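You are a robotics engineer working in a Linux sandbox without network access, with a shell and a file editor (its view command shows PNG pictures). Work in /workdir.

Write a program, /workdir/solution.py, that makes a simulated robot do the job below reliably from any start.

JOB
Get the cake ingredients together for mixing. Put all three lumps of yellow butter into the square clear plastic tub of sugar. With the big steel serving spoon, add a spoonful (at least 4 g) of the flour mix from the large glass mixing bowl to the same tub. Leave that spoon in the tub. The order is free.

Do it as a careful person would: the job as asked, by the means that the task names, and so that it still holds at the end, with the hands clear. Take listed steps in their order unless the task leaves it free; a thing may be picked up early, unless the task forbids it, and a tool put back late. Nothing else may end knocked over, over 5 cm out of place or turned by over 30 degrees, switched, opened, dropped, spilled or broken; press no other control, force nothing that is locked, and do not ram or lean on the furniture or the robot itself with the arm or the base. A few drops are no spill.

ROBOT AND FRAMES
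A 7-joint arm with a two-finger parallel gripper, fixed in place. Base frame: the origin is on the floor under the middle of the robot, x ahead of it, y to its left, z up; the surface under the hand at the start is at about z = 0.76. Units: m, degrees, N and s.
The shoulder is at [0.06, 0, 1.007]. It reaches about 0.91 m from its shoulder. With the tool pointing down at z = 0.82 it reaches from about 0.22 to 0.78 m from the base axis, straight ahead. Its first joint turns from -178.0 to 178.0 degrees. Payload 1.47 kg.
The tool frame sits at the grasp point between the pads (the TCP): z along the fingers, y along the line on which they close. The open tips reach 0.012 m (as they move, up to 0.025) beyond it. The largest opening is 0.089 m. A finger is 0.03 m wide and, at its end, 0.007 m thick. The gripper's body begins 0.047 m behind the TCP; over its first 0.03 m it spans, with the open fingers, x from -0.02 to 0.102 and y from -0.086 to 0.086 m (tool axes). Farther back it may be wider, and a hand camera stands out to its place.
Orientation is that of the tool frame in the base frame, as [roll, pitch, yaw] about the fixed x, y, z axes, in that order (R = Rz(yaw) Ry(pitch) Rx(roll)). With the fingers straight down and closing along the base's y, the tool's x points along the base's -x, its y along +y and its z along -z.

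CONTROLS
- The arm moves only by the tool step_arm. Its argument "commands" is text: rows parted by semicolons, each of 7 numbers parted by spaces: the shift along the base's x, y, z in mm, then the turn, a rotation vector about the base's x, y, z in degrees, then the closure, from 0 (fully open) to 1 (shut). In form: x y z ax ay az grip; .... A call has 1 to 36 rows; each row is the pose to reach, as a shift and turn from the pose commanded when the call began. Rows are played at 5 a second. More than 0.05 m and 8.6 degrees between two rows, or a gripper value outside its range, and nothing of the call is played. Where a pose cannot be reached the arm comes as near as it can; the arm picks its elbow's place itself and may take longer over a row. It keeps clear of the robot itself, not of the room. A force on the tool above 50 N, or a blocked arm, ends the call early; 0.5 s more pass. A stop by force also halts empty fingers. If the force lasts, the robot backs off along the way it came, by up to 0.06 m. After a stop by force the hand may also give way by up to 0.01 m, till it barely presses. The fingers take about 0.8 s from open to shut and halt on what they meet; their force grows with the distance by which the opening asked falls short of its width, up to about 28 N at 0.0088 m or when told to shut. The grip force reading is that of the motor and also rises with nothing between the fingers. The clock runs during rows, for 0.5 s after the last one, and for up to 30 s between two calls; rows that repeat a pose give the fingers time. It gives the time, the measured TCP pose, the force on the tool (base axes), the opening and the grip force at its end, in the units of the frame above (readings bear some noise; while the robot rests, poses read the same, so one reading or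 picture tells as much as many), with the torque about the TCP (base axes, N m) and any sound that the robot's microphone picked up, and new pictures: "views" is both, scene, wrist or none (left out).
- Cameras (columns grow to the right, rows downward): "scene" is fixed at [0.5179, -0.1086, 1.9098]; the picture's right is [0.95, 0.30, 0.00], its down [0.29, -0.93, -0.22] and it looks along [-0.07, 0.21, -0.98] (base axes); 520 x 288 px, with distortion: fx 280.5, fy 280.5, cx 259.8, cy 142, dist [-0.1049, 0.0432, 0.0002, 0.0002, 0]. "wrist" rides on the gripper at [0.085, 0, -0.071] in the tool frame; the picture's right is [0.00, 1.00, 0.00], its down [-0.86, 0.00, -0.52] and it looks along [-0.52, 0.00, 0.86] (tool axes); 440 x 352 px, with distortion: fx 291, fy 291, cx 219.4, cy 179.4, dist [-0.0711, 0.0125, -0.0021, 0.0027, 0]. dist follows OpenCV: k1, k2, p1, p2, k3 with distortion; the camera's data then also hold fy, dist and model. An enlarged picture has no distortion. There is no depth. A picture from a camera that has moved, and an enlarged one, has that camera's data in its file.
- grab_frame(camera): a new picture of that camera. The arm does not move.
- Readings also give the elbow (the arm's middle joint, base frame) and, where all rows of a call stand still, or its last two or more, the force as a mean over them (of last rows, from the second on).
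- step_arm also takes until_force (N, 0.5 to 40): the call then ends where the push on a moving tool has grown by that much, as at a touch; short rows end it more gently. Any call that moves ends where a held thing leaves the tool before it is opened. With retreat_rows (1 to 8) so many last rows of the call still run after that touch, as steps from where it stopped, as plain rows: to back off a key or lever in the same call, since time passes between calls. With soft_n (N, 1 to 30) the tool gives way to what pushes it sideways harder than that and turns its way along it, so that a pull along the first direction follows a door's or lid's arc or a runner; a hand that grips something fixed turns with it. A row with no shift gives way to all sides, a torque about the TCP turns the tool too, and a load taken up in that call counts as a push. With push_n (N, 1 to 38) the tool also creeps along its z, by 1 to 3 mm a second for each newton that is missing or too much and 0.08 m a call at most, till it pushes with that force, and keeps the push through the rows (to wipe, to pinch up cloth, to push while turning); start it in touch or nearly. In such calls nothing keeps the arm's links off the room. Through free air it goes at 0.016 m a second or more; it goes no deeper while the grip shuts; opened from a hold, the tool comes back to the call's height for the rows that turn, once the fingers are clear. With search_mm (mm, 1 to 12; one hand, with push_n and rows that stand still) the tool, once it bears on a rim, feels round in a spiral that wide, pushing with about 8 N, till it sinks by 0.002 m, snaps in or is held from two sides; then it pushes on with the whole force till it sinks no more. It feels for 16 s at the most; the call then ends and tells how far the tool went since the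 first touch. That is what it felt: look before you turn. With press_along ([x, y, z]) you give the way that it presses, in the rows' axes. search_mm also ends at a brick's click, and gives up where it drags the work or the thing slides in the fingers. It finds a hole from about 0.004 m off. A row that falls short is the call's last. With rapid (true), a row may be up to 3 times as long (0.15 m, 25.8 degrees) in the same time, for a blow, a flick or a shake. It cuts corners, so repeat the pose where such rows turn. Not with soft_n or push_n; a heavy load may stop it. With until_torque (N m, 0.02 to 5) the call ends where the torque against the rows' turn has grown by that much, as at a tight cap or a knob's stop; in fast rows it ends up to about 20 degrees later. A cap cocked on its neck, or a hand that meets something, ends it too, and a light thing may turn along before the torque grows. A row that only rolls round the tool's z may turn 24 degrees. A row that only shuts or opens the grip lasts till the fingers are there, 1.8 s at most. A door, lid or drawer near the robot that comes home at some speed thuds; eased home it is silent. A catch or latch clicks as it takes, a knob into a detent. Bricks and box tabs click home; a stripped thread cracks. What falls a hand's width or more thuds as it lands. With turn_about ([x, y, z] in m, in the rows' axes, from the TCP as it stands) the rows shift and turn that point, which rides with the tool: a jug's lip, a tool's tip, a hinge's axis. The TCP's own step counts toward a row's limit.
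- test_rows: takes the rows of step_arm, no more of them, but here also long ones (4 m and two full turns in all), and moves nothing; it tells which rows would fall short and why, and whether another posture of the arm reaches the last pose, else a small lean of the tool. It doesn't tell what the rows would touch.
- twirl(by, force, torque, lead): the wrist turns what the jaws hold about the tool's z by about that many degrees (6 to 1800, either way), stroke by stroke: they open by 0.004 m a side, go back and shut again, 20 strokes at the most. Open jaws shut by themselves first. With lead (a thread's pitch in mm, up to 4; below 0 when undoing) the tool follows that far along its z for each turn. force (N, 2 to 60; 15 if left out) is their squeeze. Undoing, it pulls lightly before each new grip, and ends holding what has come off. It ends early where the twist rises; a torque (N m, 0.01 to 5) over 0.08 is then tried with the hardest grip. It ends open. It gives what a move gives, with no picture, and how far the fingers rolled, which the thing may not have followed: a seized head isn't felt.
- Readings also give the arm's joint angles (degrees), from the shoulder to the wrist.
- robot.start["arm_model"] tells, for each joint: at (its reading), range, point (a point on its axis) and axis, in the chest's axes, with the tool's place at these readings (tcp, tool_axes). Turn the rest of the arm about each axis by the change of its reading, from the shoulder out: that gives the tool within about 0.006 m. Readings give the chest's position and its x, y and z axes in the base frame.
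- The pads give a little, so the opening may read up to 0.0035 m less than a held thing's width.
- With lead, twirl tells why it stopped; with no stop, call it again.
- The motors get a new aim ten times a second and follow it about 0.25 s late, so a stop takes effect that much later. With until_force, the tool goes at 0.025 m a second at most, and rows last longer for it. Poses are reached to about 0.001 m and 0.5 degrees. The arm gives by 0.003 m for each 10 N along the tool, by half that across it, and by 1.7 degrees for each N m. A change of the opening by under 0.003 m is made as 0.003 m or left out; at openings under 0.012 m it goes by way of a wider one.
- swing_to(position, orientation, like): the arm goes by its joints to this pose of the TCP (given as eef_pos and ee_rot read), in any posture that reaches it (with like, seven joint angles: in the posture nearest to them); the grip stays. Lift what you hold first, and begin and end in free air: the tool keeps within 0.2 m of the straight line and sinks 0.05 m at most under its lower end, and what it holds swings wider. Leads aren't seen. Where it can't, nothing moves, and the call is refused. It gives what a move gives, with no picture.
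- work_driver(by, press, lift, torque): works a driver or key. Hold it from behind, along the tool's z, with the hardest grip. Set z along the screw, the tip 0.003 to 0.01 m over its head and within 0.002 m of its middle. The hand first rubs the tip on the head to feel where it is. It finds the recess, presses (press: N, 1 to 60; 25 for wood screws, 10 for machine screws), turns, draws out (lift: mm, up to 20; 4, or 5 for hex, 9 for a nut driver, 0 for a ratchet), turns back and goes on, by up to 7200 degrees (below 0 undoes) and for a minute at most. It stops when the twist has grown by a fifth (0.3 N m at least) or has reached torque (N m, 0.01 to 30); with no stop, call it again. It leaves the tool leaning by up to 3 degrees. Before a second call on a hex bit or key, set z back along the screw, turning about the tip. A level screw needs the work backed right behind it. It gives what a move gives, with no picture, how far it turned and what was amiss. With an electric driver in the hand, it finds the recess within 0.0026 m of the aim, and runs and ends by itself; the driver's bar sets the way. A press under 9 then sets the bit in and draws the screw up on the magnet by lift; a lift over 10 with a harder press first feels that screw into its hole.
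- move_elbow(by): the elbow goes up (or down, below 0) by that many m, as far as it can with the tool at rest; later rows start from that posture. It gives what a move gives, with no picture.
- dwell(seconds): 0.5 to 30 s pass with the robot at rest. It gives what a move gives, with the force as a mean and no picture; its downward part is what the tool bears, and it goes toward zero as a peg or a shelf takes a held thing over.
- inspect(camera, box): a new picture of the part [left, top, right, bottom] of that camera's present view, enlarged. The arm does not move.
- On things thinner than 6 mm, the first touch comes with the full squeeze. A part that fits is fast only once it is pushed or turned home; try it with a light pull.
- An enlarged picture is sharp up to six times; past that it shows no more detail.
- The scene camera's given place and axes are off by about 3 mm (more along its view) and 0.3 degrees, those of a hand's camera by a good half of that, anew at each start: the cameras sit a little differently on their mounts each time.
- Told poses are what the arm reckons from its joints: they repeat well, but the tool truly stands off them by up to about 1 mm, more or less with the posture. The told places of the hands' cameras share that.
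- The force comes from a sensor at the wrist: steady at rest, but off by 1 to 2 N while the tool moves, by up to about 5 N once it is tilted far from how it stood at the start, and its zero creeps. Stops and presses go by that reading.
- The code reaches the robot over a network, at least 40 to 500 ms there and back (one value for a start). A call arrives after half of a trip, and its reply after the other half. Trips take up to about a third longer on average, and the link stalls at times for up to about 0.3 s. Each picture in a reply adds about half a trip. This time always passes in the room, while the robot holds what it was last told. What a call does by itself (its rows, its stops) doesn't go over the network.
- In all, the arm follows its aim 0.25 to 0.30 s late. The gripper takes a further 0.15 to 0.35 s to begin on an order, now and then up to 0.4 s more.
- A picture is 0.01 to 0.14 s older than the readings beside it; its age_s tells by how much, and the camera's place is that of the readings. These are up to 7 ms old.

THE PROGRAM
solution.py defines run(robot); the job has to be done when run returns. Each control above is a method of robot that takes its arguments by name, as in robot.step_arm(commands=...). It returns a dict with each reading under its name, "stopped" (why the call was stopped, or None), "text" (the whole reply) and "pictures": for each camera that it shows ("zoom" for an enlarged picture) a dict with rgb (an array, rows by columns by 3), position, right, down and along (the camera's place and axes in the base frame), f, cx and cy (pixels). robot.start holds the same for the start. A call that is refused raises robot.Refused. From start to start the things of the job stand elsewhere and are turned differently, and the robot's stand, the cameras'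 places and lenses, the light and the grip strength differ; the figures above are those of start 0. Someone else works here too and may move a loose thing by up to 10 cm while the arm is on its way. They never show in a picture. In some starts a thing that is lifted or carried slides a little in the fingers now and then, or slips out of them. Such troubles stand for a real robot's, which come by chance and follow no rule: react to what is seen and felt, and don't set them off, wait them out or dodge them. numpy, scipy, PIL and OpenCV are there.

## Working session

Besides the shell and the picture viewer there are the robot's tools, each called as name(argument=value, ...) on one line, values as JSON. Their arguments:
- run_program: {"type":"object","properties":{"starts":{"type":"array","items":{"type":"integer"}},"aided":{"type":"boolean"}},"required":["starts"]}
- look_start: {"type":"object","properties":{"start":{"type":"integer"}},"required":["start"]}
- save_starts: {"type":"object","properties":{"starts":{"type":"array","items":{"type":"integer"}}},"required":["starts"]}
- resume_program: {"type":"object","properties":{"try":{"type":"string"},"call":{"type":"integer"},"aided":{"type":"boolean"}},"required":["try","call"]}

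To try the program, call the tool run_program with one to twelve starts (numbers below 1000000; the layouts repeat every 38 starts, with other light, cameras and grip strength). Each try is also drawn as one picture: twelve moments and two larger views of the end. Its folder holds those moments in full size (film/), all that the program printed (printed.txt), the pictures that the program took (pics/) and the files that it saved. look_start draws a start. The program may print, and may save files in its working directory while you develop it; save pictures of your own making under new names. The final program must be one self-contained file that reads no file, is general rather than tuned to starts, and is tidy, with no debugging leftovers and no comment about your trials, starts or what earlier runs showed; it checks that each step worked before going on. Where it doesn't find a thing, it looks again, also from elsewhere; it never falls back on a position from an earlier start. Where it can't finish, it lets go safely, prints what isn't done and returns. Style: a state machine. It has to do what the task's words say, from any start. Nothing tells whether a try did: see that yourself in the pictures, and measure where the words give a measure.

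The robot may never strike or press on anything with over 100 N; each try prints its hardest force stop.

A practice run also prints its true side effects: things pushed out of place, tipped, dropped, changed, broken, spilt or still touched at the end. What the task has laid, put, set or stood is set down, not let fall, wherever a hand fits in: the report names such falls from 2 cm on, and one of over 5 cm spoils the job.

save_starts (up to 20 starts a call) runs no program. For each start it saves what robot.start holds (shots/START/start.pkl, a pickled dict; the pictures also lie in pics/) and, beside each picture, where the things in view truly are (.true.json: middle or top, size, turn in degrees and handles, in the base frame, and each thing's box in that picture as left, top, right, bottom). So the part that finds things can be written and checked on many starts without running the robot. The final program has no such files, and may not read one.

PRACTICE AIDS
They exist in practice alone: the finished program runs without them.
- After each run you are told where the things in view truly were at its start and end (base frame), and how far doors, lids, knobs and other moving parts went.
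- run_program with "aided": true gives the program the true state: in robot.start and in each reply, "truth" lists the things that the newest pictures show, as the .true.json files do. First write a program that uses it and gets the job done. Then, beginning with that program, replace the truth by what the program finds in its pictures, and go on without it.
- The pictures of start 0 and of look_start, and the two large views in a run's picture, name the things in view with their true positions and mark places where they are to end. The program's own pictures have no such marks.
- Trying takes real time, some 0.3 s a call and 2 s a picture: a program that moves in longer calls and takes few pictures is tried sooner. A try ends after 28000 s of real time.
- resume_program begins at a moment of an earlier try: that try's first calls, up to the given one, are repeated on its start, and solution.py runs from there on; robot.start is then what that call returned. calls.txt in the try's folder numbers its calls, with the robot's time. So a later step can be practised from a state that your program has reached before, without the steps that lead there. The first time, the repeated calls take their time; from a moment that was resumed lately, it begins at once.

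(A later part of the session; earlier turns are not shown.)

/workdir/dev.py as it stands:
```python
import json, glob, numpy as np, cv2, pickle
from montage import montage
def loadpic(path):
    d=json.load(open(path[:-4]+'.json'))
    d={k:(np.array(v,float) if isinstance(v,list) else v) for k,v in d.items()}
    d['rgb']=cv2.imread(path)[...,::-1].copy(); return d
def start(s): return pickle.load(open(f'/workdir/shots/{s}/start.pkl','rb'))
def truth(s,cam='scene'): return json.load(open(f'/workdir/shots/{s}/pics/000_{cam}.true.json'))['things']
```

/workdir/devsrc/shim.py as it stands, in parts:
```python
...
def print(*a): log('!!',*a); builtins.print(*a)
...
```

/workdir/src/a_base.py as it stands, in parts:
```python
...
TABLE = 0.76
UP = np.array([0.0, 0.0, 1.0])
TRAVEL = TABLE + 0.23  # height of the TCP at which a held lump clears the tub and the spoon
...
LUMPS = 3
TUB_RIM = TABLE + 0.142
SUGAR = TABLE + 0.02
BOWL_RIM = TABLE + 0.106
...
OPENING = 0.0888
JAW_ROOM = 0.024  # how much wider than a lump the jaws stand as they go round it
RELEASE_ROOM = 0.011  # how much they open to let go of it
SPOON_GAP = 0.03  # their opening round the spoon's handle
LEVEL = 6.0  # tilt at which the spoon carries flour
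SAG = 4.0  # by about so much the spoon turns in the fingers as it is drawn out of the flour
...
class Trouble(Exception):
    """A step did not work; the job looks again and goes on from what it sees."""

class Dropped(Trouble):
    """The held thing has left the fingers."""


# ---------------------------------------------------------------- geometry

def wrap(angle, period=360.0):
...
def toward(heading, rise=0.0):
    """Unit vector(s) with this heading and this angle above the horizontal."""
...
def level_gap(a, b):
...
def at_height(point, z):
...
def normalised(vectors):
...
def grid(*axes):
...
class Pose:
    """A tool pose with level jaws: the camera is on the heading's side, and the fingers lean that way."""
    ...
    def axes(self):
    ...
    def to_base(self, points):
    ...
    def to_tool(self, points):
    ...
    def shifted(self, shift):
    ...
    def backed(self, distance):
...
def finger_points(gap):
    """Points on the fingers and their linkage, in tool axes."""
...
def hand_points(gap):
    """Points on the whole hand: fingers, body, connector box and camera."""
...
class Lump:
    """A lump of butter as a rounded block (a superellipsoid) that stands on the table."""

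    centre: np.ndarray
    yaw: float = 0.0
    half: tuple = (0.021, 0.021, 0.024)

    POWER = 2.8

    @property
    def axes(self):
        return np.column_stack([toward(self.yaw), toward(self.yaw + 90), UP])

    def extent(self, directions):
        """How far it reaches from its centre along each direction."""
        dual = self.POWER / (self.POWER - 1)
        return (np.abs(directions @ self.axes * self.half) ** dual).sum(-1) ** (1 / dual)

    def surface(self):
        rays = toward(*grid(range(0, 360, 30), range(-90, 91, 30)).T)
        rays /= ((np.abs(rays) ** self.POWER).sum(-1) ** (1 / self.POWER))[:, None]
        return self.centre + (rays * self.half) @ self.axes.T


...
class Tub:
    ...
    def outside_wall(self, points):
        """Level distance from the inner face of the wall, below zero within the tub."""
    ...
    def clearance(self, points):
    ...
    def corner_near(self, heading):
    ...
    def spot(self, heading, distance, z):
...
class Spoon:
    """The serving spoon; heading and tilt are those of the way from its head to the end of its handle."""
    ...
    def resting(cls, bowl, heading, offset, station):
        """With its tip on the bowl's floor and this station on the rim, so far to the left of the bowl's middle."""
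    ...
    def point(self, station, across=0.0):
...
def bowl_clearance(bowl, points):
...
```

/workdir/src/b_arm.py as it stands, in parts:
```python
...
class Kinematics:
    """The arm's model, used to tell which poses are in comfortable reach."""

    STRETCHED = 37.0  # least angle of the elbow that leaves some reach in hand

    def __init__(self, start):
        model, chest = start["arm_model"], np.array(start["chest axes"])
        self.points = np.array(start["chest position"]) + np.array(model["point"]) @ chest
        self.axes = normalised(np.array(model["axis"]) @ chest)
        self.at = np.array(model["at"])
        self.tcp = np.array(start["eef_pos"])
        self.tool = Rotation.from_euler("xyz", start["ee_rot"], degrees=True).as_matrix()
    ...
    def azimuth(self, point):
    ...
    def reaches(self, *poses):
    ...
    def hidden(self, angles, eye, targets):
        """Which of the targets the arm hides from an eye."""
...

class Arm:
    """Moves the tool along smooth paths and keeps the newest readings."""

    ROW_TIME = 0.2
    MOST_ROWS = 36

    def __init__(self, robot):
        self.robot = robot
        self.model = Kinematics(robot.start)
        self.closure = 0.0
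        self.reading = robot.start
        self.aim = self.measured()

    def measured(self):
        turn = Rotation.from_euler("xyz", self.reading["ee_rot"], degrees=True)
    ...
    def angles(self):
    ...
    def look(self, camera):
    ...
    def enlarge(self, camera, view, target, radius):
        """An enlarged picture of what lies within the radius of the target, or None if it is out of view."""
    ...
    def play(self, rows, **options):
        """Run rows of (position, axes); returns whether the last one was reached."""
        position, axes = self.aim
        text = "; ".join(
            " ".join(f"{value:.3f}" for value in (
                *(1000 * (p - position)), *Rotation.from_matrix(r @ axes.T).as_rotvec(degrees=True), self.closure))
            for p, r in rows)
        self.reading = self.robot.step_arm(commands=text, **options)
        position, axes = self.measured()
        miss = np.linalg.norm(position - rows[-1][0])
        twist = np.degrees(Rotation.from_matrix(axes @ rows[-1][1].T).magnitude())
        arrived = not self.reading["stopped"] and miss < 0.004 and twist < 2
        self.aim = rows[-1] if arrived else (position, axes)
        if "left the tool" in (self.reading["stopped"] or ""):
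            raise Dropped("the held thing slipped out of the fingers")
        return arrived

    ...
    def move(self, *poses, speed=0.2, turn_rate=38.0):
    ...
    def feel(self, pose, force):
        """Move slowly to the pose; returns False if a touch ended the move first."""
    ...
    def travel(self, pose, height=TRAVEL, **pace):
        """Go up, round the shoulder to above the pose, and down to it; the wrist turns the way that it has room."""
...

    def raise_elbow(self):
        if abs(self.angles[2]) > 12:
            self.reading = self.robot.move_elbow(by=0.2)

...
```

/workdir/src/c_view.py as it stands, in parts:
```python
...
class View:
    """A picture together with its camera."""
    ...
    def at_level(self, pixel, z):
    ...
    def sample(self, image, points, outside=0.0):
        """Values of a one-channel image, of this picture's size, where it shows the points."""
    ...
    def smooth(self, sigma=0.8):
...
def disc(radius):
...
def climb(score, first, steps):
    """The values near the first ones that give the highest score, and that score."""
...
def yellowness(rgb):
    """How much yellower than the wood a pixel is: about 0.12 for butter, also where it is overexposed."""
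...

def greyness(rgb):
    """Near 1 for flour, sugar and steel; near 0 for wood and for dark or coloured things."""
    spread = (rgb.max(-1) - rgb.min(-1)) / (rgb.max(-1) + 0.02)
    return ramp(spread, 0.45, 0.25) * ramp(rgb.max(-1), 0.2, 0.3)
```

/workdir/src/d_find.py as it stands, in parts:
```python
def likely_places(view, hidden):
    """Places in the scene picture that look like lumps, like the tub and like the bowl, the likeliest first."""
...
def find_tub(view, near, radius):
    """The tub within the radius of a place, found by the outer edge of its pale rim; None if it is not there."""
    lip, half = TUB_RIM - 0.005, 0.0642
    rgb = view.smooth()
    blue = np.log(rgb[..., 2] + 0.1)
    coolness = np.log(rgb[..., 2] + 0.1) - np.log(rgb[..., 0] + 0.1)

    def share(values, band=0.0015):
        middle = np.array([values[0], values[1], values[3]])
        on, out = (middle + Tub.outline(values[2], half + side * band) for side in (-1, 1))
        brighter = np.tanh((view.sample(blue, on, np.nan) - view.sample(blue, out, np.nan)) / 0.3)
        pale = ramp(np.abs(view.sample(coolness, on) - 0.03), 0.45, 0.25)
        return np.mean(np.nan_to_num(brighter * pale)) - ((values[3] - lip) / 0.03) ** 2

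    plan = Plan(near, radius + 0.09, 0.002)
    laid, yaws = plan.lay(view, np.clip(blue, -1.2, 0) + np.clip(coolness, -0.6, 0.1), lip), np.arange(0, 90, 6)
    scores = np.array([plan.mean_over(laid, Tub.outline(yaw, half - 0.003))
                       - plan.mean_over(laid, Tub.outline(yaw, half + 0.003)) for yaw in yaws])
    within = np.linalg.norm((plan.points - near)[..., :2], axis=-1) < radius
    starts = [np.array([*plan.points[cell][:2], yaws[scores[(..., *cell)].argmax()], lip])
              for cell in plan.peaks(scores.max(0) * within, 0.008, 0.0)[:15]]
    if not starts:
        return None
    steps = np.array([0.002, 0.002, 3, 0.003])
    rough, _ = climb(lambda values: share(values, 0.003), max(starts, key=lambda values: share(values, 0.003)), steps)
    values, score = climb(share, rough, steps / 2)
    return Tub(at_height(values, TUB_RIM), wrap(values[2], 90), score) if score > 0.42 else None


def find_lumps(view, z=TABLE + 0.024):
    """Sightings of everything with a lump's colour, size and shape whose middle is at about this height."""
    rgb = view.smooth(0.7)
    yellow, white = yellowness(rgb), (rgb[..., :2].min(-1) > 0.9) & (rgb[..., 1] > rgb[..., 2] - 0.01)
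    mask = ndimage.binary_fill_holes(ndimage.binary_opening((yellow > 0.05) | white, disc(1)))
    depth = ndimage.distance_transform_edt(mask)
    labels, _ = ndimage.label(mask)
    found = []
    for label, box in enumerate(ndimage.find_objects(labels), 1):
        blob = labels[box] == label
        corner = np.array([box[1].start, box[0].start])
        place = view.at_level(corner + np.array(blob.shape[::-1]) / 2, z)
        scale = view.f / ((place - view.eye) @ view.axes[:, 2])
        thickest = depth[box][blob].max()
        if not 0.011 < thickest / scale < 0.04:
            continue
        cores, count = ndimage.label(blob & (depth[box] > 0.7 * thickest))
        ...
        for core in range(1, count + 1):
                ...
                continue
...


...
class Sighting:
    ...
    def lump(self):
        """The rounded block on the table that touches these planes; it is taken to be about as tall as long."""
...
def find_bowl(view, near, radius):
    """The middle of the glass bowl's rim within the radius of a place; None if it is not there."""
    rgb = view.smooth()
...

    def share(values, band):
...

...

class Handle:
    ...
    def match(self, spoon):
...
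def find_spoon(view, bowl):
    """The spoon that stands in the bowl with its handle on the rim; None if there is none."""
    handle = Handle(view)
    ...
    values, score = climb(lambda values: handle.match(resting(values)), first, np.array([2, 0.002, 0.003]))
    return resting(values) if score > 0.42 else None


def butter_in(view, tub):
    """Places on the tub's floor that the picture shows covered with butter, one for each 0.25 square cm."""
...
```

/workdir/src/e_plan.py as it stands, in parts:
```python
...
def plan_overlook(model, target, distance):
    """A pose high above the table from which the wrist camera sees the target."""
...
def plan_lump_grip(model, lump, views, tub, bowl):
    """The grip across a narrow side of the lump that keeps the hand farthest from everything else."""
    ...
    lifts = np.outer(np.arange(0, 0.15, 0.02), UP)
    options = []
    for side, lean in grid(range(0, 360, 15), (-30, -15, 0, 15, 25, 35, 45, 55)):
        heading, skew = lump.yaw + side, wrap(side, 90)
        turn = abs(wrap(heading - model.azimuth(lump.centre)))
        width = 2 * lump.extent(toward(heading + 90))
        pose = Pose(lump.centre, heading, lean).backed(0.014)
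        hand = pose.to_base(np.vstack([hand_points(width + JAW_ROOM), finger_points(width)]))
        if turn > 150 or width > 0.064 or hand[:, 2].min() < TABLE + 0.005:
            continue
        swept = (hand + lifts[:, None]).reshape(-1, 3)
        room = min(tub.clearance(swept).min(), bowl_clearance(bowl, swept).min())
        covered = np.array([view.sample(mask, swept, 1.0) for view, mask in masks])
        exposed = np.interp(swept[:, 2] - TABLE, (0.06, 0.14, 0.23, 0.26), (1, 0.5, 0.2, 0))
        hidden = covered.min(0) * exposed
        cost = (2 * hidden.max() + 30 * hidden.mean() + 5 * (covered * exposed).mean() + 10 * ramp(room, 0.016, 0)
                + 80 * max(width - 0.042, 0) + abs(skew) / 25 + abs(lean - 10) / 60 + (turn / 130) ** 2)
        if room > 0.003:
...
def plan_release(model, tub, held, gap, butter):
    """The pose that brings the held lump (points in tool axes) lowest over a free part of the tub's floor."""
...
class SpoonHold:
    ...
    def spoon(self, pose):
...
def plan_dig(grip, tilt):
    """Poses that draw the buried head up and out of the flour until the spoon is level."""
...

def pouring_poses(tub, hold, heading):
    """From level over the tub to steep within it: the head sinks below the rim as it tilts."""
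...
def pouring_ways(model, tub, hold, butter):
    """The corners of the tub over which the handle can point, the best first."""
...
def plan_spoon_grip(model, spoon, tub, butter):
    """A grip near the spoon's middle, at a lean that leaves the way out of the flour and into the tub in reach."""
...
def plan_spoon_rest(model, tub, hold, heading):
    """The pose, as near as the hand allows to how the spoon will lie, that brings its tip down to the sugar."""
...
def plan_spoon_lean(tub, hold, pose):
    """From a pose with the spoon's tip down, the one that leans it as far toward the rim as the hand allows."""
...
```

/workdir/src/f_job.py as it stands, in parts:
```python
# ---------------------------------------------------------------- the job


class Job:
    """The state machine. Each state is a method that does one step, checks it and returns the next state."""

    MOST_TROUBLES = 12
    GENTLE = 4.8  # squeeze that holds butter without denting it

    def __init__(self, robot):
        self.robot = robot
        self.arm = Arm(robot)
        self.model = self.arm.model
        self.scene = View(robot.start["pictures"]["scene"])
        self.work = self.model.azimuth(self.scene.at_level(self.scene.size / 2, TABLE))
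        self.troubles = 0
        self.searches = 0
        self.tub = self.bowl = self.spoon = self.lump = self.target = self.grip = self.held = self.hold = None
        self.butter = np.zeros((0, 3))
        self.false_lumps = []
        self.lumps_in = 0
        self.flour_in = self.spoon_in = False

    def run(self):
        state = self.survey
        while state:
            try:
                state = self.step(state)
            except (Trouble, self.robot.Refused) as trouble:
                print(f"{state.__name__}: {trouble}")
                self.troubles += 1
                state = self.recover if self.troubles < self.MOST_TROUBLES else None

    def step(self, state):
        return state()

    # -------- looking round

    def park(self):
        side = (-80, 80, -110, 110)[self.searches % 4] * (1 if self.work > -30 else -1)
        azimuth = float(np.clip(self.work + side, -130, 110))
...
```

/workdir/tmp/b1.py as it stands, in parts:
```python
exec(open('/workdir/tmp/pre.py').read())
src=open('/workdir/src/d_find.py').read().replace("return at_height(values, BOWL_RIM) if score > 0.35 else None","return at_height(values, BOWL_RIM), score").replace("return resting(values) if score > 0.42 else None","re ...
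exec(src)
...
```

```bash
cd /workdir; python3 - <<'E'
import re
def sub(path, old, new):
    s=open(path).read(); assert s.count(old)==1,(path,old,s.count(old)); open(path,'w').write(s.replace(old,new))
def between(path, a, b, new):
    s=open(path).read(); i=s.index(a); j=s.index(b,i) if b else len(s); open(path,'w').write(s[:i]+new+s[j:])
A,B,D,E_='src/a_base.py','src/b_arm.py','src/d_find.py','src/e_plan.py'
sub(A,"    yaw: float\n    score: float = 0.0\n","    yaw: float\n")
sub(A,'''    def surface(self):
        rays''','''    def slant(self, direction):
        """Angle between a direction and the line through the two points that flat jaws touch along it."""
        local = direction @ self.axes * self.half
        touch = self.axes @ (self.half * np.sign(local) * np.abs(local) ** (1 / (self.POWER - 1)))
        return float(np.degrees(np.arccos(min(normalised(touch) @ direction, 1.0))))

    def surface(self):
        rays''')
sub(D,"wrap(values[2], 90), score) if","wrap(values[2], 90)) if")
sub(B,"    STRETCHED = 37.0 ","    STRETCHED = 34.0 ")
sub(B,"    MOST_ROWS = 36\n","    MOST_ROWS = 36\n    LEAST_STEP = 0.0032  # of the jaws\n")
between(B,"    def raise_elbow(self):",None,'''    def rise(self, height):
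        """Go straight up by this much, or by as much of it as is in reach."""
        for pose in (self.pose.shifted(share * height * UP) for share in (1, 0.6, 0.3)):
            if self.model.reaches(pose):
                return self.move(pose, speed=0.08)

    def raise_elbow(self):
        if abs(self.angles[2]) > 12:
            self.reading = self.robot.move_elbow(by=0.2)

    def rest(self, seconds):
        self.reading = self.robot.dwell(seconds=seconds)

    def weigh(self):
        """The load on the tool in g, from a zero that holds only for this pose."""
        self.rest(1.0)
        self.rest(4.0)
        return -self.reading["mean force"][2] / 0.00981

    def ask_gap(self, gap):
        """Have the jaws go to this opening along with the next move."""
        self.asked = float(np.clip(gap, 0, OPENING))

    def set_gap(self, *gaps):
        """Take the jaws to these openings, one after the other, with the arm at rest."""
        self.ask_gap(gaps[-1])
        self.reading = self.robot.step_arm(commands="; ".join(f"0 0 0 0 0 0 {closure(gap):.4f}" for gap in gaps))
        if self.reading["stopped"]:
            self.aim = self.measured()

    def close_gently(self, width, squeeze):
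        """Close on a soft thing that is no wider than this, until the jaws hold it with about this force.

        The jaws are steady at a light touch and in a firm hold, but hunt in between. So they feel for the touch
        in fine steps, each by way of a wider opening, and go on from there in one stride.
        """
        self.set_gap(width)
        while self.asked > 0.024:
            hunting = self.reading["stopped"] or abs(self.squeeze - 3500 * (self.gap - self.asked)) > 4.5
            if hunting:
                stride = 0.002
            elif abs(self.squeeze - squeeze) < 2.2:
                return
            else:
                stride = (squeeze - self.squeeze) / 2500 if self.squeeze > 0.45 else 0.0005
            self.set_gap(max(self.asked, self.asked - stride) + self.LEAST_STEP, self.asked - stride)
        raise Trouble("the fingers closed on nothing")


''')
sub(B,"        self.closure = 0.0\n","        self.asked = OPENING\n")
sub(B,"self.closure))","closure(self.asked)))")
sub(B,'''class Arm:
''','''def closure(gap):
    return min(max(1 - gap / OPENING, 0.0), 1.0)


class Arm:
''')
sub(D,'''"""The middle of the glass bowl's rim within the radius of a place; None if it is not there."""''','''"""The likeliest middle of the glass bowl's rim within the radius of a place, and how well it fits."""''')
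sub(D,'''    if not starts:
        return None
    rough = max(starts, key=lambda values: share(values, 0.003))
    values, score = climb(lambda values: share(values, 0.002), rough, np.full(3, 0.002))
    return at_height(values, BOWL_RIM) if score > 0.35 else None''','''    rough = max(starts + [at_height(near, BOWL_RIM)], key=lambda values: share(values, 0.003))
    values, score = climb(lambda values: share(values, 0.002), rough, np.full(3, 0.002))
    return at_height(values, BOWL_RIM), score''')
sub(D,'''"""The spoon that stands in the bowl with its handle on the rim; None if there is none."""''','''"""The likeliest spoon that stands in the bowl with its handle on the rim, and how well it fits."""''')
sub(D,"    return resting(values) if score > 0.42 else None","    return resting(values), score")
sub(D,'''def butter_in(view, tub):''','''def shows_butter(view, lump):
    """Whether the picture shows butter where the lump should be."""
    core = lump.centre + 0.55 * (lump.surface() - lump.centre)
    return np.mean(view.sample(yellowness(view.smooth()), core) > 0.04) > 0.8


def butter_in(view, tub):''')
between(E_,"    options = []\n    for side, lean in grid(range(0, 360, 15)","        swept = ",'''    options = []
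    for side, lean in grid(range(0, 360, 15), (-30, -15, 0, 15, 25, 35, 45, 55)):
        heading, skew = lump.yaw + side, wrap(side, 90)
        turn = abs(wrap(heading - model.azimuth(lump.centre)))
        width = 2 * lump.extent(toward(heading + 90))
        pose = Pose(lump.centre, heading, lean).backed(0.014)
        points = np.vstack([hand_points(width + JAW_ROOM), finger_points(width)])
        too_low = max(TABLE + 0.006 - pose.to_base(points)[:, 2].min(), 0)
        if turn > 150 or width > 0.064 or too_low > 0.009:
            continue
        pose = pose.shifted(too_low * UP)
        hand = pose.to_base(points)
''')
sub(E_,"+ 80 * max(width - 0.042, 0) + abs(skew) / 25 + abs(lean - 10) / 60 + (turn / 130) ** 2)","+ 60 * max(width - 0.042, 0) + abs(skew) / 25 + (lump.slant(toward(heading + 90)) / 10) ** 2\n                + 100 * too_low + abs(lean - 10) / 60 + (turn / 130) ** 2)")
E
cat > tmp/c1.py <<'E'
exec(open('/workdir/tmp/pre.py').read())
import re
for f in sorted(glob.glob('runs/012*/log.txt')):
    d=f[:-8]; pics=sorted(glob.glob(d+'/pics/*_wrist.png'))[1:]; k=0; st=None; out=[]
    for l in open(f):
        if l.startswith('STATE'): st=l.split()[1]
        m=re.match(r'\s+-> \(Lump\(centre=array\((\[.*?\])\), yaw=np.float64\((.*?)\), half=\((.*?)\)\), \(',l)
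        if m: lump=Lump(np.array(eval(m[1])),float(m[2]),eval(m[3]))
        if 'grab_frame wrist' in l:
            if st=='grip_lump':
                v=View(loadpic(pics[k])); core=lump.centre+0.55*(lump.surface()-lump.centre); y=v.sample(yellowness(v.smooth()),core)
                out.append(f"{np.mean(y>0.04):.2f}/{np.median(y):.2f}")
            k+=1
    print(d,*out[:8])
L=Lump(np.zeros(3),0,(0.026,0.020,0.028)); print([round(L.slant(toward(a))) for a in range(0,91,15)])
E
python3 tmp/c1.py
```

```text
runs/012_start1 1.00/0.12 1.00/0.12 1.00/0.12
runs/012_start10 1.00/0.12 0.00/0.01
runs/012_start2 1.00/0.09 1.00/0.09 1.00/0.09 1.00/0.10 1.00/0.09
runs/012_start3 0.99/0.10 0.98/0.10 1.00/0.10 1.00/0.10 0.99/0.10 0.99/0.10 0.98/0.10 0.99/0.10
runs/012_start4 1.00/0.11 0.95/0.11 0.58/0.11
runs/012_start5 1.00/0.12 1.00/0.12 1.00/0.13 1.00/0.13 1.00/0.13
runs/012_start6 1.00/0.09 1.00/0.08 1.00/0.08 1.00/0.10 1.00/0.14 1.00/0.07 1.00/0.12
runs/012_start7 1.00/0.10 1.00/0.10 1.00/0.11 1.00/0.10
runs/012_start8 1.00/0.13 1.00/0.13 1.00/0.12 1.00/0.08 1.00/0.12 1.00/0.11 1.00/0.12 1.00/0.12
runs/012_start9 1.00/0.12 1.00/0.12 1.00/0.12
[0, 3, 4, 11, 18, 21, 0]
```

```bash
cd /workdir; ls runs/012_start4/pics/*wrist.png | tr '\n' ' '; f=($(ls runs/012_start4/pics/*wrist.png)); python3 montage.py tmp/m.png 4 ${f[9]} ${f[10]} ${f[13]} ${f[14]} ${f[15]} ${f[16]} ${f[17]} ${f[19]}; python3 tmp/show.py 012_start4 45 55 | cut -c1-200 | grep -v "F\["
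```

```text
runs/012_start4/pics/000_wrist.png runs/012_start4/pics/010_wrist.png runs/012_start4/pics/014_wrist.png runs/012_start4/pics/023_wrist.png runs/012_start4/pics/027_wrist.png runs/012_start4/pics/038_wrist.png runs/012_start4/pics/042_wrist.png runs/012_start4/pics/049_wrist.png runs/012_start4/pics/053_wrist.png runs/012_start4/pics/065_wrist.png runs/012_start4/pics/069_wrist.png runs/012_start4/pics/074_wrist.png runs/012_start4/pics/078_wrist.png runs/012_start4/pics/087_wrist.png runs/012_start4/pics/091_wrist.png runs/012_start4/pics/093_wrist.png runs/012_start4/pics/096_wrist.png runs/012_start4/pics/098_wrist.png runs/012_start4/pics/102_wrist.png runs/012_start4/pics/111_wrist.png   47 grab_frame scene
     T piece [0.449, 0.153, 0.804] y122.0 t7 | tub [0.472, 0.168, 0.831] y78.0 t0 | piece [0.49, 0.179, 0.803] y31.0 t29 | piece [0.629, 0.406, 0.782] y-102.0 t0 | spoon [0.702, -0.06, 0.833] y-173.0 
   -> (Tub(([0.47 , 0.169, 0.902]), yaw=-12.540, score=0.807), ([ 0.649, -0.065,  0.866]), ([0.63 , 0.41 , 0.784]), 124)
STATE size_up_lump
  51 grab_frame wrist
   -> (Lump(([0.63 , 0.409, 0.784]), yaw=-33.721, half=(0.017, 0.022, 0.023)), (Pose(p=([0.628, 0.406, 0.797]), h=56.278, lean=15.0), 0.034))
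STATE grip_lump
  54 grab_frame wrist
     T piece [0.491, 0.179, 0.803] y31.0 t29
STATE carry_lump
```

View /workdir/tmp/m.png

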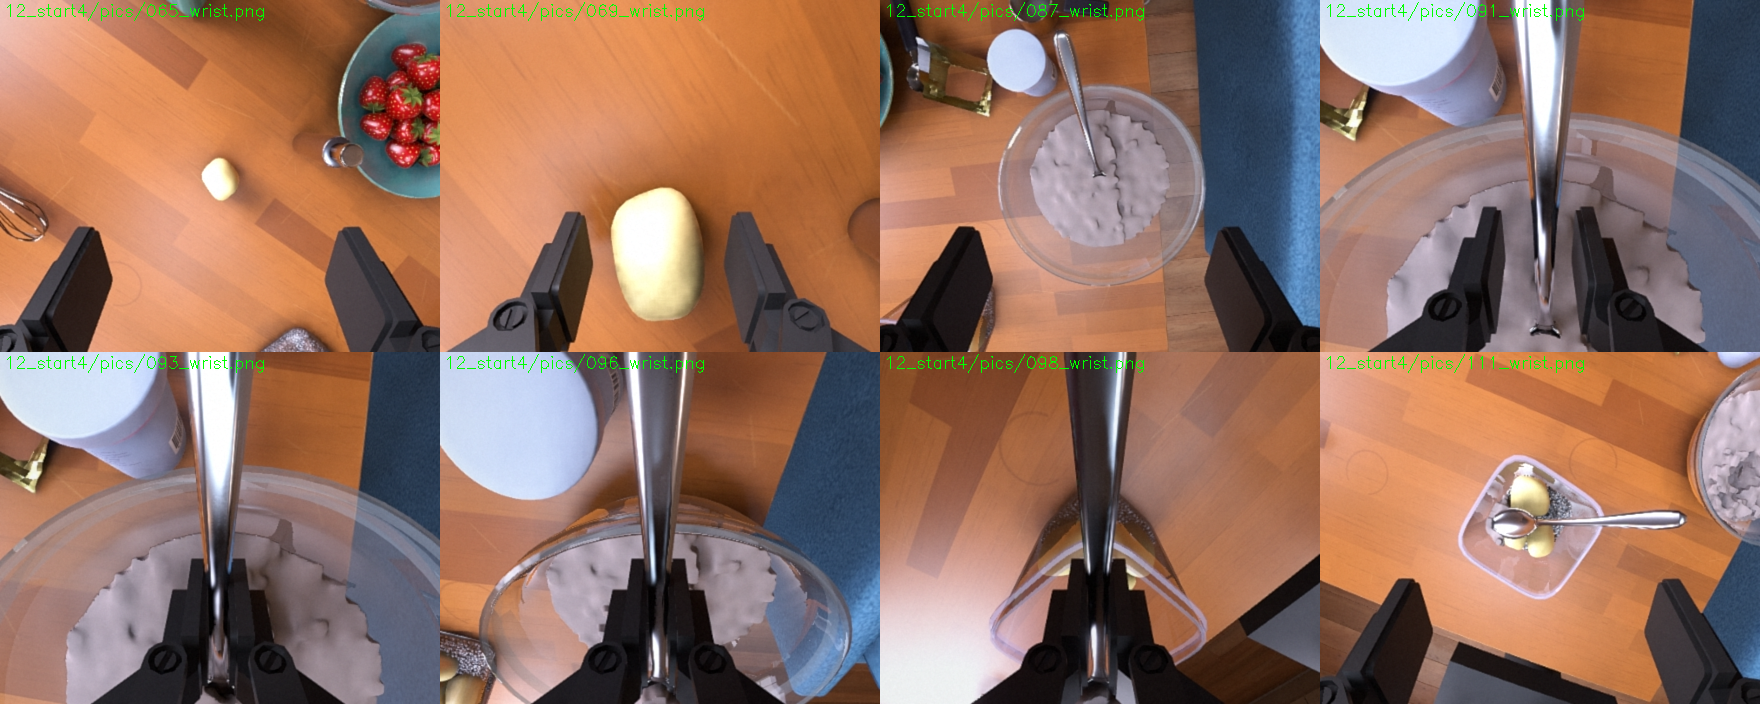

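```bash
cd /workdir; cat > tmp/ed.py <<'E'
def sub(path, old, new):
    s=open(path).read(); assert s.count(old)==1,(path,old,s.count(old)); open(path,'w').write(s.replace(old,new))
def between(path, a, b, new):
    s=open(path).read(); i=s.index(a); j=s.index(b,i) if b else len(s); open(path,'w').write(s[:i]+new+s[j:])
A,B,C,D,P,J=['/workdir/src/'+n for n in ('a_base.py','b_arm.py','c_view.py','d_find.py','e_plan.py','f_job.py')]
E
python3 - <<'E'
exec(open('/workdir/tmp/ed.py').read())
sub(C,'''def greyness(rgb):''','''def butter_mask(rgb):
    """Pixels that are yellow, or so bright that no colour is left."""
    return (yellowness(rgb) > 0.05) | ((rgb[..., :2].min(-1) > 0.9) & (rgb[..., 1] > rgb[..., 2] - 0.01))


def greyness(rgb):''')
sub(D,'''    yellow, white = yellowness(rgb), (rgb[..., :2].min(-1) > 0.9) & (rgb[..., 1] > rgb[..., 2] - 0.01)
    mask = ndimage.binary_fill_holes(ndimage.binary_opening((yellow > 0.05) | white, disc(1)))''','''    yellow = yellowness(rgb)
    mask = ndimage.binary_fill_holes(ndimage.binary_opening(butter_mask(rgb), disc(1)))''')
sub(D,"return np.mean(view.sample(yellowness(view.smooth()), core) > 0.04) > 0.8","return view.sample(butter_mask(view.smooth()).astype(np.float32), core).mean() > 0.8")
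sub(P,'''def pouring_poses(''','''def plan_plunge(bowl, hold, heading):
    """Poses that take the held spoon from above the bowl down along its own length, deep into the flour."""
    deep = Spoon.resting(bowl, heading, 0.0, 0.06)
    tip, along = deep.point(Spoon.TIP) + 0.008 * UP, deep.axes[:, 0]
    steps = ((0.06 * along + 0.09 * UP, LEVEL), (0.08 * along + 0.01 * UP, deep.tilt), (0 * along, deep.tilt))
    return [hold.pose(Spoon.TIP, tip + shift, heading, tilt) for shift, tilt in steps]


def pouring_poses(''')
open(J,'w').write('''# ---------------------------------------------------------------- the job


class Job:
    """The state machine. Each state is a method that does one step, checks it and returns the next state."""

    MOST_TROUBLES = 16
    SQUEEZE = 8.0  # holds butter firmly and does not crush it
    SPOONFUL = 6.0  # g of flour that have to be weighed, so that at least 4 g are sure

    def __init__(self, robot):
        self.robot = robot
        self.arm = Arm(robot)
        self.model = self.arm.model
        self.scene = View(robot.start["pictures"]["scene"])
        self.work = self.model.azimuth(self.scene.at_level(self.scene.size / 2, TABLE))
        self.tub = self.bowl = self.spoon = self.lump = self.target = self.grip = None
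        self.held = None  # points on the lump in the fingers, in tool axes
        self.hold = None  # how the spoon sits in the fingers
        self.butter = np.zeros((0, 3))
        self.false_lumps = []
        self.troubles = 0
        self.lumps_in = self.lumps_lost = 0
        self.flour_in = 0.0
        self.spoon_in = False

    def run(self):
        state = self.survey
        while state:
            try:
                state = state()
            except (Trouble, self.robot.Refused) as trouble:
                print(f"{state.__name__}: {trouble}")
                self.troubles += 1
                if self.troubles < self.MOST_TROUBLES:
                    state = self.recover
                else:
                    state = self.give_up if self.troubles == self.MOST_TROUBLES else None
        self.report()

    def report(self):
        undone = [f"{LUMPS - self.lumps_in} of the lumps of butter"] * (self.lumps_in < LUMPS)
        undone += ["a spoonful of flour"] * (self.flour_in < self.SPOONFUL) + ["the spoon"] * (not self.spoon_in)
        if undone:
            print(f"Not done. Not known to be in the tub: {', '.join(undone)}.")
        else:
            print(f"Done: the butter, about {self.flour_in:.0f} g of flour and the spoon are in the tub.")

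    # -------- looking round

    @property
    def wants_lump(self):
        return self.held is None and self.hold is None and self.lumps_in + self.lumps_lost < LUMPS

    def park(self, side):
        """Take the hand so far round from the work, out of the scene camera's way."""
        azimuth = float(np.clip(self.work + side * (1 if self.work > -30 else -1), -130, 110))
        place = at_height(self.model.shoulder + 0.42 * toward(azimuth), TABLE + 0.34)
        self.arm.travel(Pose(place, azimuth, 10), TRAVEL + 0.04)
        self.arm.raise_elbow()

    def take_stock(self, camera):
        """Note where a new picture shows the tub, the bowl and the next lump; returns the next state, if it is clear."""
        view = self.arm.look(camera)
        if camera == "scene":
            self.scene = view
        lumps, tubs, bowls = likely_places(
            view, lambda place: camera == "scene" and self.model.hidden(self.arm.angles, view.eye, place))

        def closer(places, radius):
            views = (self.arm.enlarge(camera, view, place, radius) if camera == "scene" else view for place in places)
            return ((place, near) for place, near in zip(places, views) if near is not None)

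        for place, near in closer(([self.tub.centre] if self.tub else []) + tubs[:5], 0.15):
            if tub := find_tub(near, place, 0.11):
                self.tub, self.butter = tub, butter_in(near, tub)
                break
        for place, near in closer(bowls[:5] if self.bowl is None else [], 0.18):
            bowl, score = find_bowl(near, place, 0.06)
            if score + find_spoon(near, bowl)[1] > 0.9:
                self.bowl = bowl
                break
        lumps = [place for place in lumps if (self.tub is None or self.tub.outside_wall(place) > 0.015)
                 and all(level_gap(place, other) > 0.03 for other in self.false_lumps)]
        for place, near in closer(lumps[:5] if self.wants_lump and self.target is None else [], 0.07):
            if any(level_gap(one.centre, place) < 0.03 for one in find_lumps(near)):
                self.target = place
                break
        return self.next_step()

    def next_step(self):
        if self.tub is None:
            return None
        if self.held is not None:
            return self.carry_lump
        if self.wants_lump:
            return None if self.target is None else self.size_up_lump
        return None if self.bowl is None else self.size_up_spoon

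    def survey(self):
        """With the arm aside, look over the table with the scene camera."""
        self.target = None
        self.park(-80)
        return self.take_stock("scene") or self.search

    def search(self):
        """Look again with the arm on the other side, then with the wrist camera from all over the table."""
        self.park(80)
        if state := self.take_stock("scene"):
            return state
        for radius, turns in ((0.72, (60, 30, 0, -30, -60)), (0.42, (-50, 0, 50))):
            for turn in turns:
                place = at_height(self.model.shoulder + radius * toward(self.work + turn), TABLE)
                self.arm.travel(plan_overlook(self.model, place, 0.45), TRAVEL + 0.08)
                if state := self.take_stock("wrist"):
                    return state
        if self.tub and self.wants_lump:
            print("search: no more butter is to be seen on the table")
            self.lumps_lost = LUMPS - self.lumps_in
            return self.survey
        print(f"search: the {'bowl with the spoon' if self.tub else 'tub'} is not to be seen")
        return self.give_up

    # -------- the butter

    def size_up_lump(self):
        """Look at the lump from above and choose the grip."""
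        self.arm.ask_gap(OPENING)
        self.arm.travel(plan_overlook(self.model, self.target, 0.32))
        view = self.arm.look("wrist")
        self.tub = find_tub(view, self.tub.centre, 0.02) or self.tub
        near = [one for one in find_lumps(view)
                if level_gap(one.centre, self.target) < 0.13 and self.tub.outside_wall(one.centre) > 0.01]
        if not near:
            self.false_lumps.append(self.target)
            raise Trouble("no lump lies where one was expected")
        self.lump = min(near, key=lambda one: level_gap(one.centre, self.target)).lump()
        self.target = self.lump.centre
        self.grip = plan_lump_grip(self.model, self.lump, [self.scene, view], self.tub, self.bowl)
        return self.grip_lump

    def grip_lump(self):
        """Lower the open jaws round the lump, see that it is between them, and close them gently."""
        pose, width = self.grip
        self.arm.ask_gap(width + JAW_ROOM)
        self.arm.travel(pose.shifted(0.055 * UP))
        if not self.arm.feel(pose, 3.0):
            raise Trouble("the fingers met something on their way round the lump")
        if not shows_butter(self.arm.look("wrist"), self.lump):
            raise Trouble("the lump is not between the fingers")
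        self.arm.close_gently(width + 0.005, self.SQUEEZE)
        self.held = pose.to_tool(self.lump.surface())
        self.arm.move(pose.shifted(0.008 * UP), speed=0.03)
        return self.carry_lump

    def keep_lump(self):
        """Make sure that the lump is still in the fingers, and take up any slack."""
        if self.arm.squeeze < 0.8:
            raise Trouble("the lump has left the fingers")
        if self.arm.squeeze < 0.45 * self.SQUEEZE:
            self.arm.set_gap(self.arm.asked - Arm.LEAST_STEP)

    def carry_lump(self):
        """Bring the lump over the tub and find the tub from close by."""
        self.keep_lump()
        release = plan_release(self.model, self.tub, self.held, self.arm.gap, self.butter)
        self.arm.travel(replace(release, p=at_height(release.p, TRAVEL)))
        self.keep_lump()
        self.tub = find_tub(self.arm.look("wrist"), self.tub.centre, 0.12)
        return self.release_lump if self.tub else self.survey

    def release_lump(self):
        """Lower the lump into the tub as far as the hand fits, let go, and see that it lies there."""
        release = plan_release(self.model, self.tub, self.held, self.arm.gap, self.butter)
        self.arm.travel(replace(release, p=at_height(release.p, TUB_RIM + 0.05)), TUB_RIM + 0.06)
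        self.arm.feel(release, 2.5)
        if self.arm.pose.to_base(self.held)[:, 2].min() > TUB_RIM - 0.012:
            raise Trouble("the lump met something before it was in the tub")
        self.arm.set_gap(self.arm.gap + RELEASE_ROOM)
        self.held = None
        self.arm.move(replace(release, p=at_height(self.arm.pose.p, TRAVEL)), speed=0.08)
        if not len(butter_in(self.arm.look("wrist"), self.tub)):
            raise Trouble("no butter shows in the tub")
        self.lumps_in += 1
        return self.survey

    # -------- the flour and the spoon

    def size_up_spoon(self):
        """Look down on the bowl and find the spoon in it."""
        self.arm.ask_gap(OPENING)
        for distance, inward in ((0.3, -0.02), (0.36, 0.04)):
            self.arm.travel(plan_overlook(self.model, self.bowl - inward * toward(self.model.azimuth(self.bowl)), distance))
            view = self.arm.look("wrist")
            bowl, rim_score = find_bowl(view, self.bowl, 0.12)
            self.spoon, score = find_spoon(view, bowl)
            if rim_score > 0.25 and score > 0.42:
                self.bowl = bowl
                return self.grip_spoon
        self.bowl = None
        raise Trouble("the spoon is not to be seen in the bowl")

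    def grip_spoon(self):
        """Take the handle by its edges, near the spoon's middle."""
        hold = plan_spoon_grip(self.model, self.spoon, self.tub, self.butter)
        pose = hold.pose(hold.station, self.spoon.point(hold.station), self.spoon.heading, self.spoon.tilt)
        self.arm.ask_gap(SPOON_GAP)
        self.arm.travel(pose.backed(0.05))
        if not self.arm.feel(pose, 3.0):
            raise Trouble("the fingers met something on their way round the handle")
        self.arm.set_gap(0.0)
        self.hold = hold
        self.keep_spoon()
        self.arm.look("wrist")
        return self.scoop

    def keep_spoon(self):
        if not 0.004 < self.arm.gap < 0.018:
            raise Trouble("the handle is not in the fingers")

    def scoop(self):
        """Draw the buried head up through the flour, so that it comes out heaped."""
        self.arm.move(*plan_dig(self.arm.pose, self.hold.spoon(self.arm.pose).tilt), speed=0.025, turn_rate=12)
        self.keep_spoon()
        self.hold.pitch += SAG
        self.arm.look("wrist")
        return self.carry_spoon

    def carry_spoon(self):
        """Carry the spoon level to the tub and find the tub from close by."""
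        heading = pouring_ways(self.model, self.tub, self.hold, self.butter)[0]
        over = pouring_poses(self.tub, self.hold, heading)[0].shifted(0.02 * UP - 0.04 * toward(heading))
        self.arm.travel(over, over.p[2], speed=0.08, turn_rate=20)
        self.keep_spoon()
        tub = find_tub(self.arm.look("wrist"), self.tub.centre, 0.12)
        if tub is None:
            raise Trouble("the tub is not under the spoon")
        self.tub = tub
        return self.pour

    def pour(self):
        """Tip the flour off within the tub, and weigh how much has left the spoon."""
        poses = pouring_poses(self.tub, self.hold, self.tub.corner_near(self.arm.pose.heading))
        self.arm.move(poses[0], speed=0.04, turn_rate=18)
        full = self.arm.weigh()
        self.arm.move(*poses[1:], speed=0.04, turn_rate=18)
        self.arm.rest(1.0)
        self.arm.move(*poses[-2::-1], speed=0.06, turn_rate=25)
        self.keep_spoon()
        self.flour_in += max(full - self.arm.weigh(), 0)
        return self.leave_spoon

    def refill(self):
        """Push the empty spoon back into the flour."""
        poses = plan_plunge(self.bowl, self.hold, self.spoon.heading)
        self.arm.travel(poses[0], TRAVEL, speed=0.12, turn_rate=30)
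        self.arm.move(poses[1], speed=0.06, turn_rate=20)
        self.arm.feel(poses[2], 6.0)
        self.keep_spoon()
        return self.scoop

    def leave_spoon(self):
        """Stand the spoon's tip on what is in the tub, lean the handle toward the rim and let go."""
        heading = self.arm.pose.heading
        rest = plan_spoon_rest(self.model, self.tub, self.hold, heading)
        self.arm.move(*pouring_poses(self.tub, self.hold, heading)[1:-1], rest.shifted(0.055 * UP), speed=0.04, turn_rate=18)
        self.arm.feel(rest, 1.5)
        self.arm.feel(plan_spoon_lean(self.tub, self.hold, self.arm.pose), 1.5)
        self.arm.set_gap(SPOON_GAP)
        self.spoon, self.hold = self.hold.spoon(self.arm.pose), None
        pose = self.arm.pose
        self.arm.move(pose.backed(0.03).shifted(0.03 * UP), pose.backed(0.06).shifted(0.1 * UP), speed=0.06)
        return self.check

    def check(self):
        """With the hand clear, see that the spoon has stayed in the tub."""
        self.arm.ask_gap(OPENING)
        self.arm.travel(plan_overlook(self.model, self.tub.centre, 0.3), TRAVEL + 0.08)
        view = self.arm.look("wrist")
        self.arm.enlarge("wrist", view, self.tub.spot(0, 0, SUGAR + 0.04), 0.08)
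        self.spoon_in = True
        return None

    # -------- when a step has failed

    def recover(self):
        """Go on from what the fingers hold now."""
        self.arm.rest(1.0)
        if self.hold is not None and self.arm.gap > 0.004:
            return self.carry_spoon
        if self.held is not None and self.arm.squeeze > 0.8:
            return self.carry_lump
        if self.held is not None and self.tub and self.tub.outside_wall(self.arm.pose.p) < -0.01:
            self.lumps_lost += 1
        self.held = self.hold = None
        self.arm.set_gap(max(self.arm.gap + RELEASE_ROOM, SPOON_GAP))
        if self.arm.pose.p[2] < TRAVEL:
            self.arm.rise(0.07)
        return self.survey

    def give_up(self):
        """Put back whatever is held, and take the hand clear."""
        if self.held is not None:
            self.arm.travel(self.grip[0].shifted(0.055 * UP))
            self.arm.feel(self.grip[0], 2.5)
        elif self.hold is not None:
            self.refill()
        self.arm.set_gap(max(self.arm.gap + RELEASE_ROOM, SPOON_GAP))
        self.held = self.hold = None
        self.arm.rise(0.07)
        self.park(-80)
        return None


def run(robot):
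    Job(robot).run()


''')
sub(P,"room = min(tub.clearance(swept).min(), bowl_clearance(bowl, swept).min())","room = min(tub.clearance(swept).min(), 1.0 if bowl is None else bowl_clearance(bowl, swept).min())")
sub(A,'''class Dropped(Trouble):
    """The held thing has left the fingers."""


''','')
sub(B,'raise Dropped("the held thing slipped out of the fingers")','raise Trouble("the held thing slipped out of the fingers")')
sub(B,"        self.ask_gap(gaps[-1])\n","        self.ask_gap(gaps[-1])\n")
E
cat > devsrc/shim.py <<'E'
# ---- practice shim
import builtins, traceback, time as _time, functools
_log=open('log.txt','w')
def log(*a): builtins.print(*a,file=_log,flush=True)
def print(*a): log('!!',*a); builtins.print(*a)
np.set_printoptions(precision=3,suppress=True,linewidth=200)
class Spy:
    def __init__(s,robot): s.r=robot; s.n=0; s.start=robot.start; s.Refused=robot.Refused; s.truth=robot.start.get('truth')
    def __getattr__(s,name):
        def call(**kw):
            s.n+=1; r=getattr(s.r,name)(**kw)
            if 'eef_pos' in r and name!='grab_frame':
                ask=f" ask {(1-float(kw['commands'].split()[-1]))*OPENING:.4f}" if 'commands' in kw else ''
                log(f"  {s.n} {name} t{r['time']} p{r['eef_pos']} rot{r['ee_rot']} F{r.get('mean force',r['ft_force']) if name=='dwell' else r['ft_force']}{' M%s'%r['moment'] if name=='dwell' else ''} gap {r['finger_gap']} sq {r['grasp_force']}{ask} q{np.round(r['joint angles']).astype(int).tolist()}",(r['stopped'] or '').split(';')[0])
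            else: log(f"  {s.n} {name} {kw.get('camera','')}")
            for line in r['text'].split('\n'):
                if any(w in line for w in ('sound','short','thud','heard')): log('     >>',line)
            if r.get('truth') and r.get('pictures'):
                s.truth=r['truth']
                log('     T',' | '.join(f"{t['name'].split()[-1]} {t['centre']} y{t.get('yaw')} t{t.get('tilt')}" for t in r['truth'] if any(w in t['name'] for w in ('butter piece','plastic tub','serving spoon'))))
            return r
        return call
def _wrap(name,fn):
    @functools.wraps(fn)
    def state(self):
        log('STATE',name,'cpu %.1f'%_time.process_time())
        nxt=fn(self)
        log('   ->',{'survey':lambda:(self.tub,self.bowl,self.target,len(self.butter)),'size_up_lump':lambda:(self.lump,self.grip),'carry_lump':lambda:self.tub,'carry_spoon':lambda:(self.tub,self.hold),'scoop':lambda:self.hold,'size_up_spoon':lambda:(self.bowl,self.spoon),'grip_spoon':lambda:self.hold,'pour':lambda:self.flour_in}.get(name,lambda:'')())
        return nxt
    return state
for _n in 'survey search size_up_lump grip_lump carry_lump release_lump size_up_spoon grip_spoon scoop carry_spoon pour refill leave_spoon check recover give_up'.split():
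    if hasattr(Job,_n): setattr(Job,_n,_wrap(_n,getattr(Job,_n)))
def run(robot):
    try: Job(Spy(robot)).run()
    except Exception: traceback.print_exc(file=_log); _log.flush(); builtins.print('CRASH')
E
./build.sh devsrc/shim.py
```

```text
1347 solution.py
```

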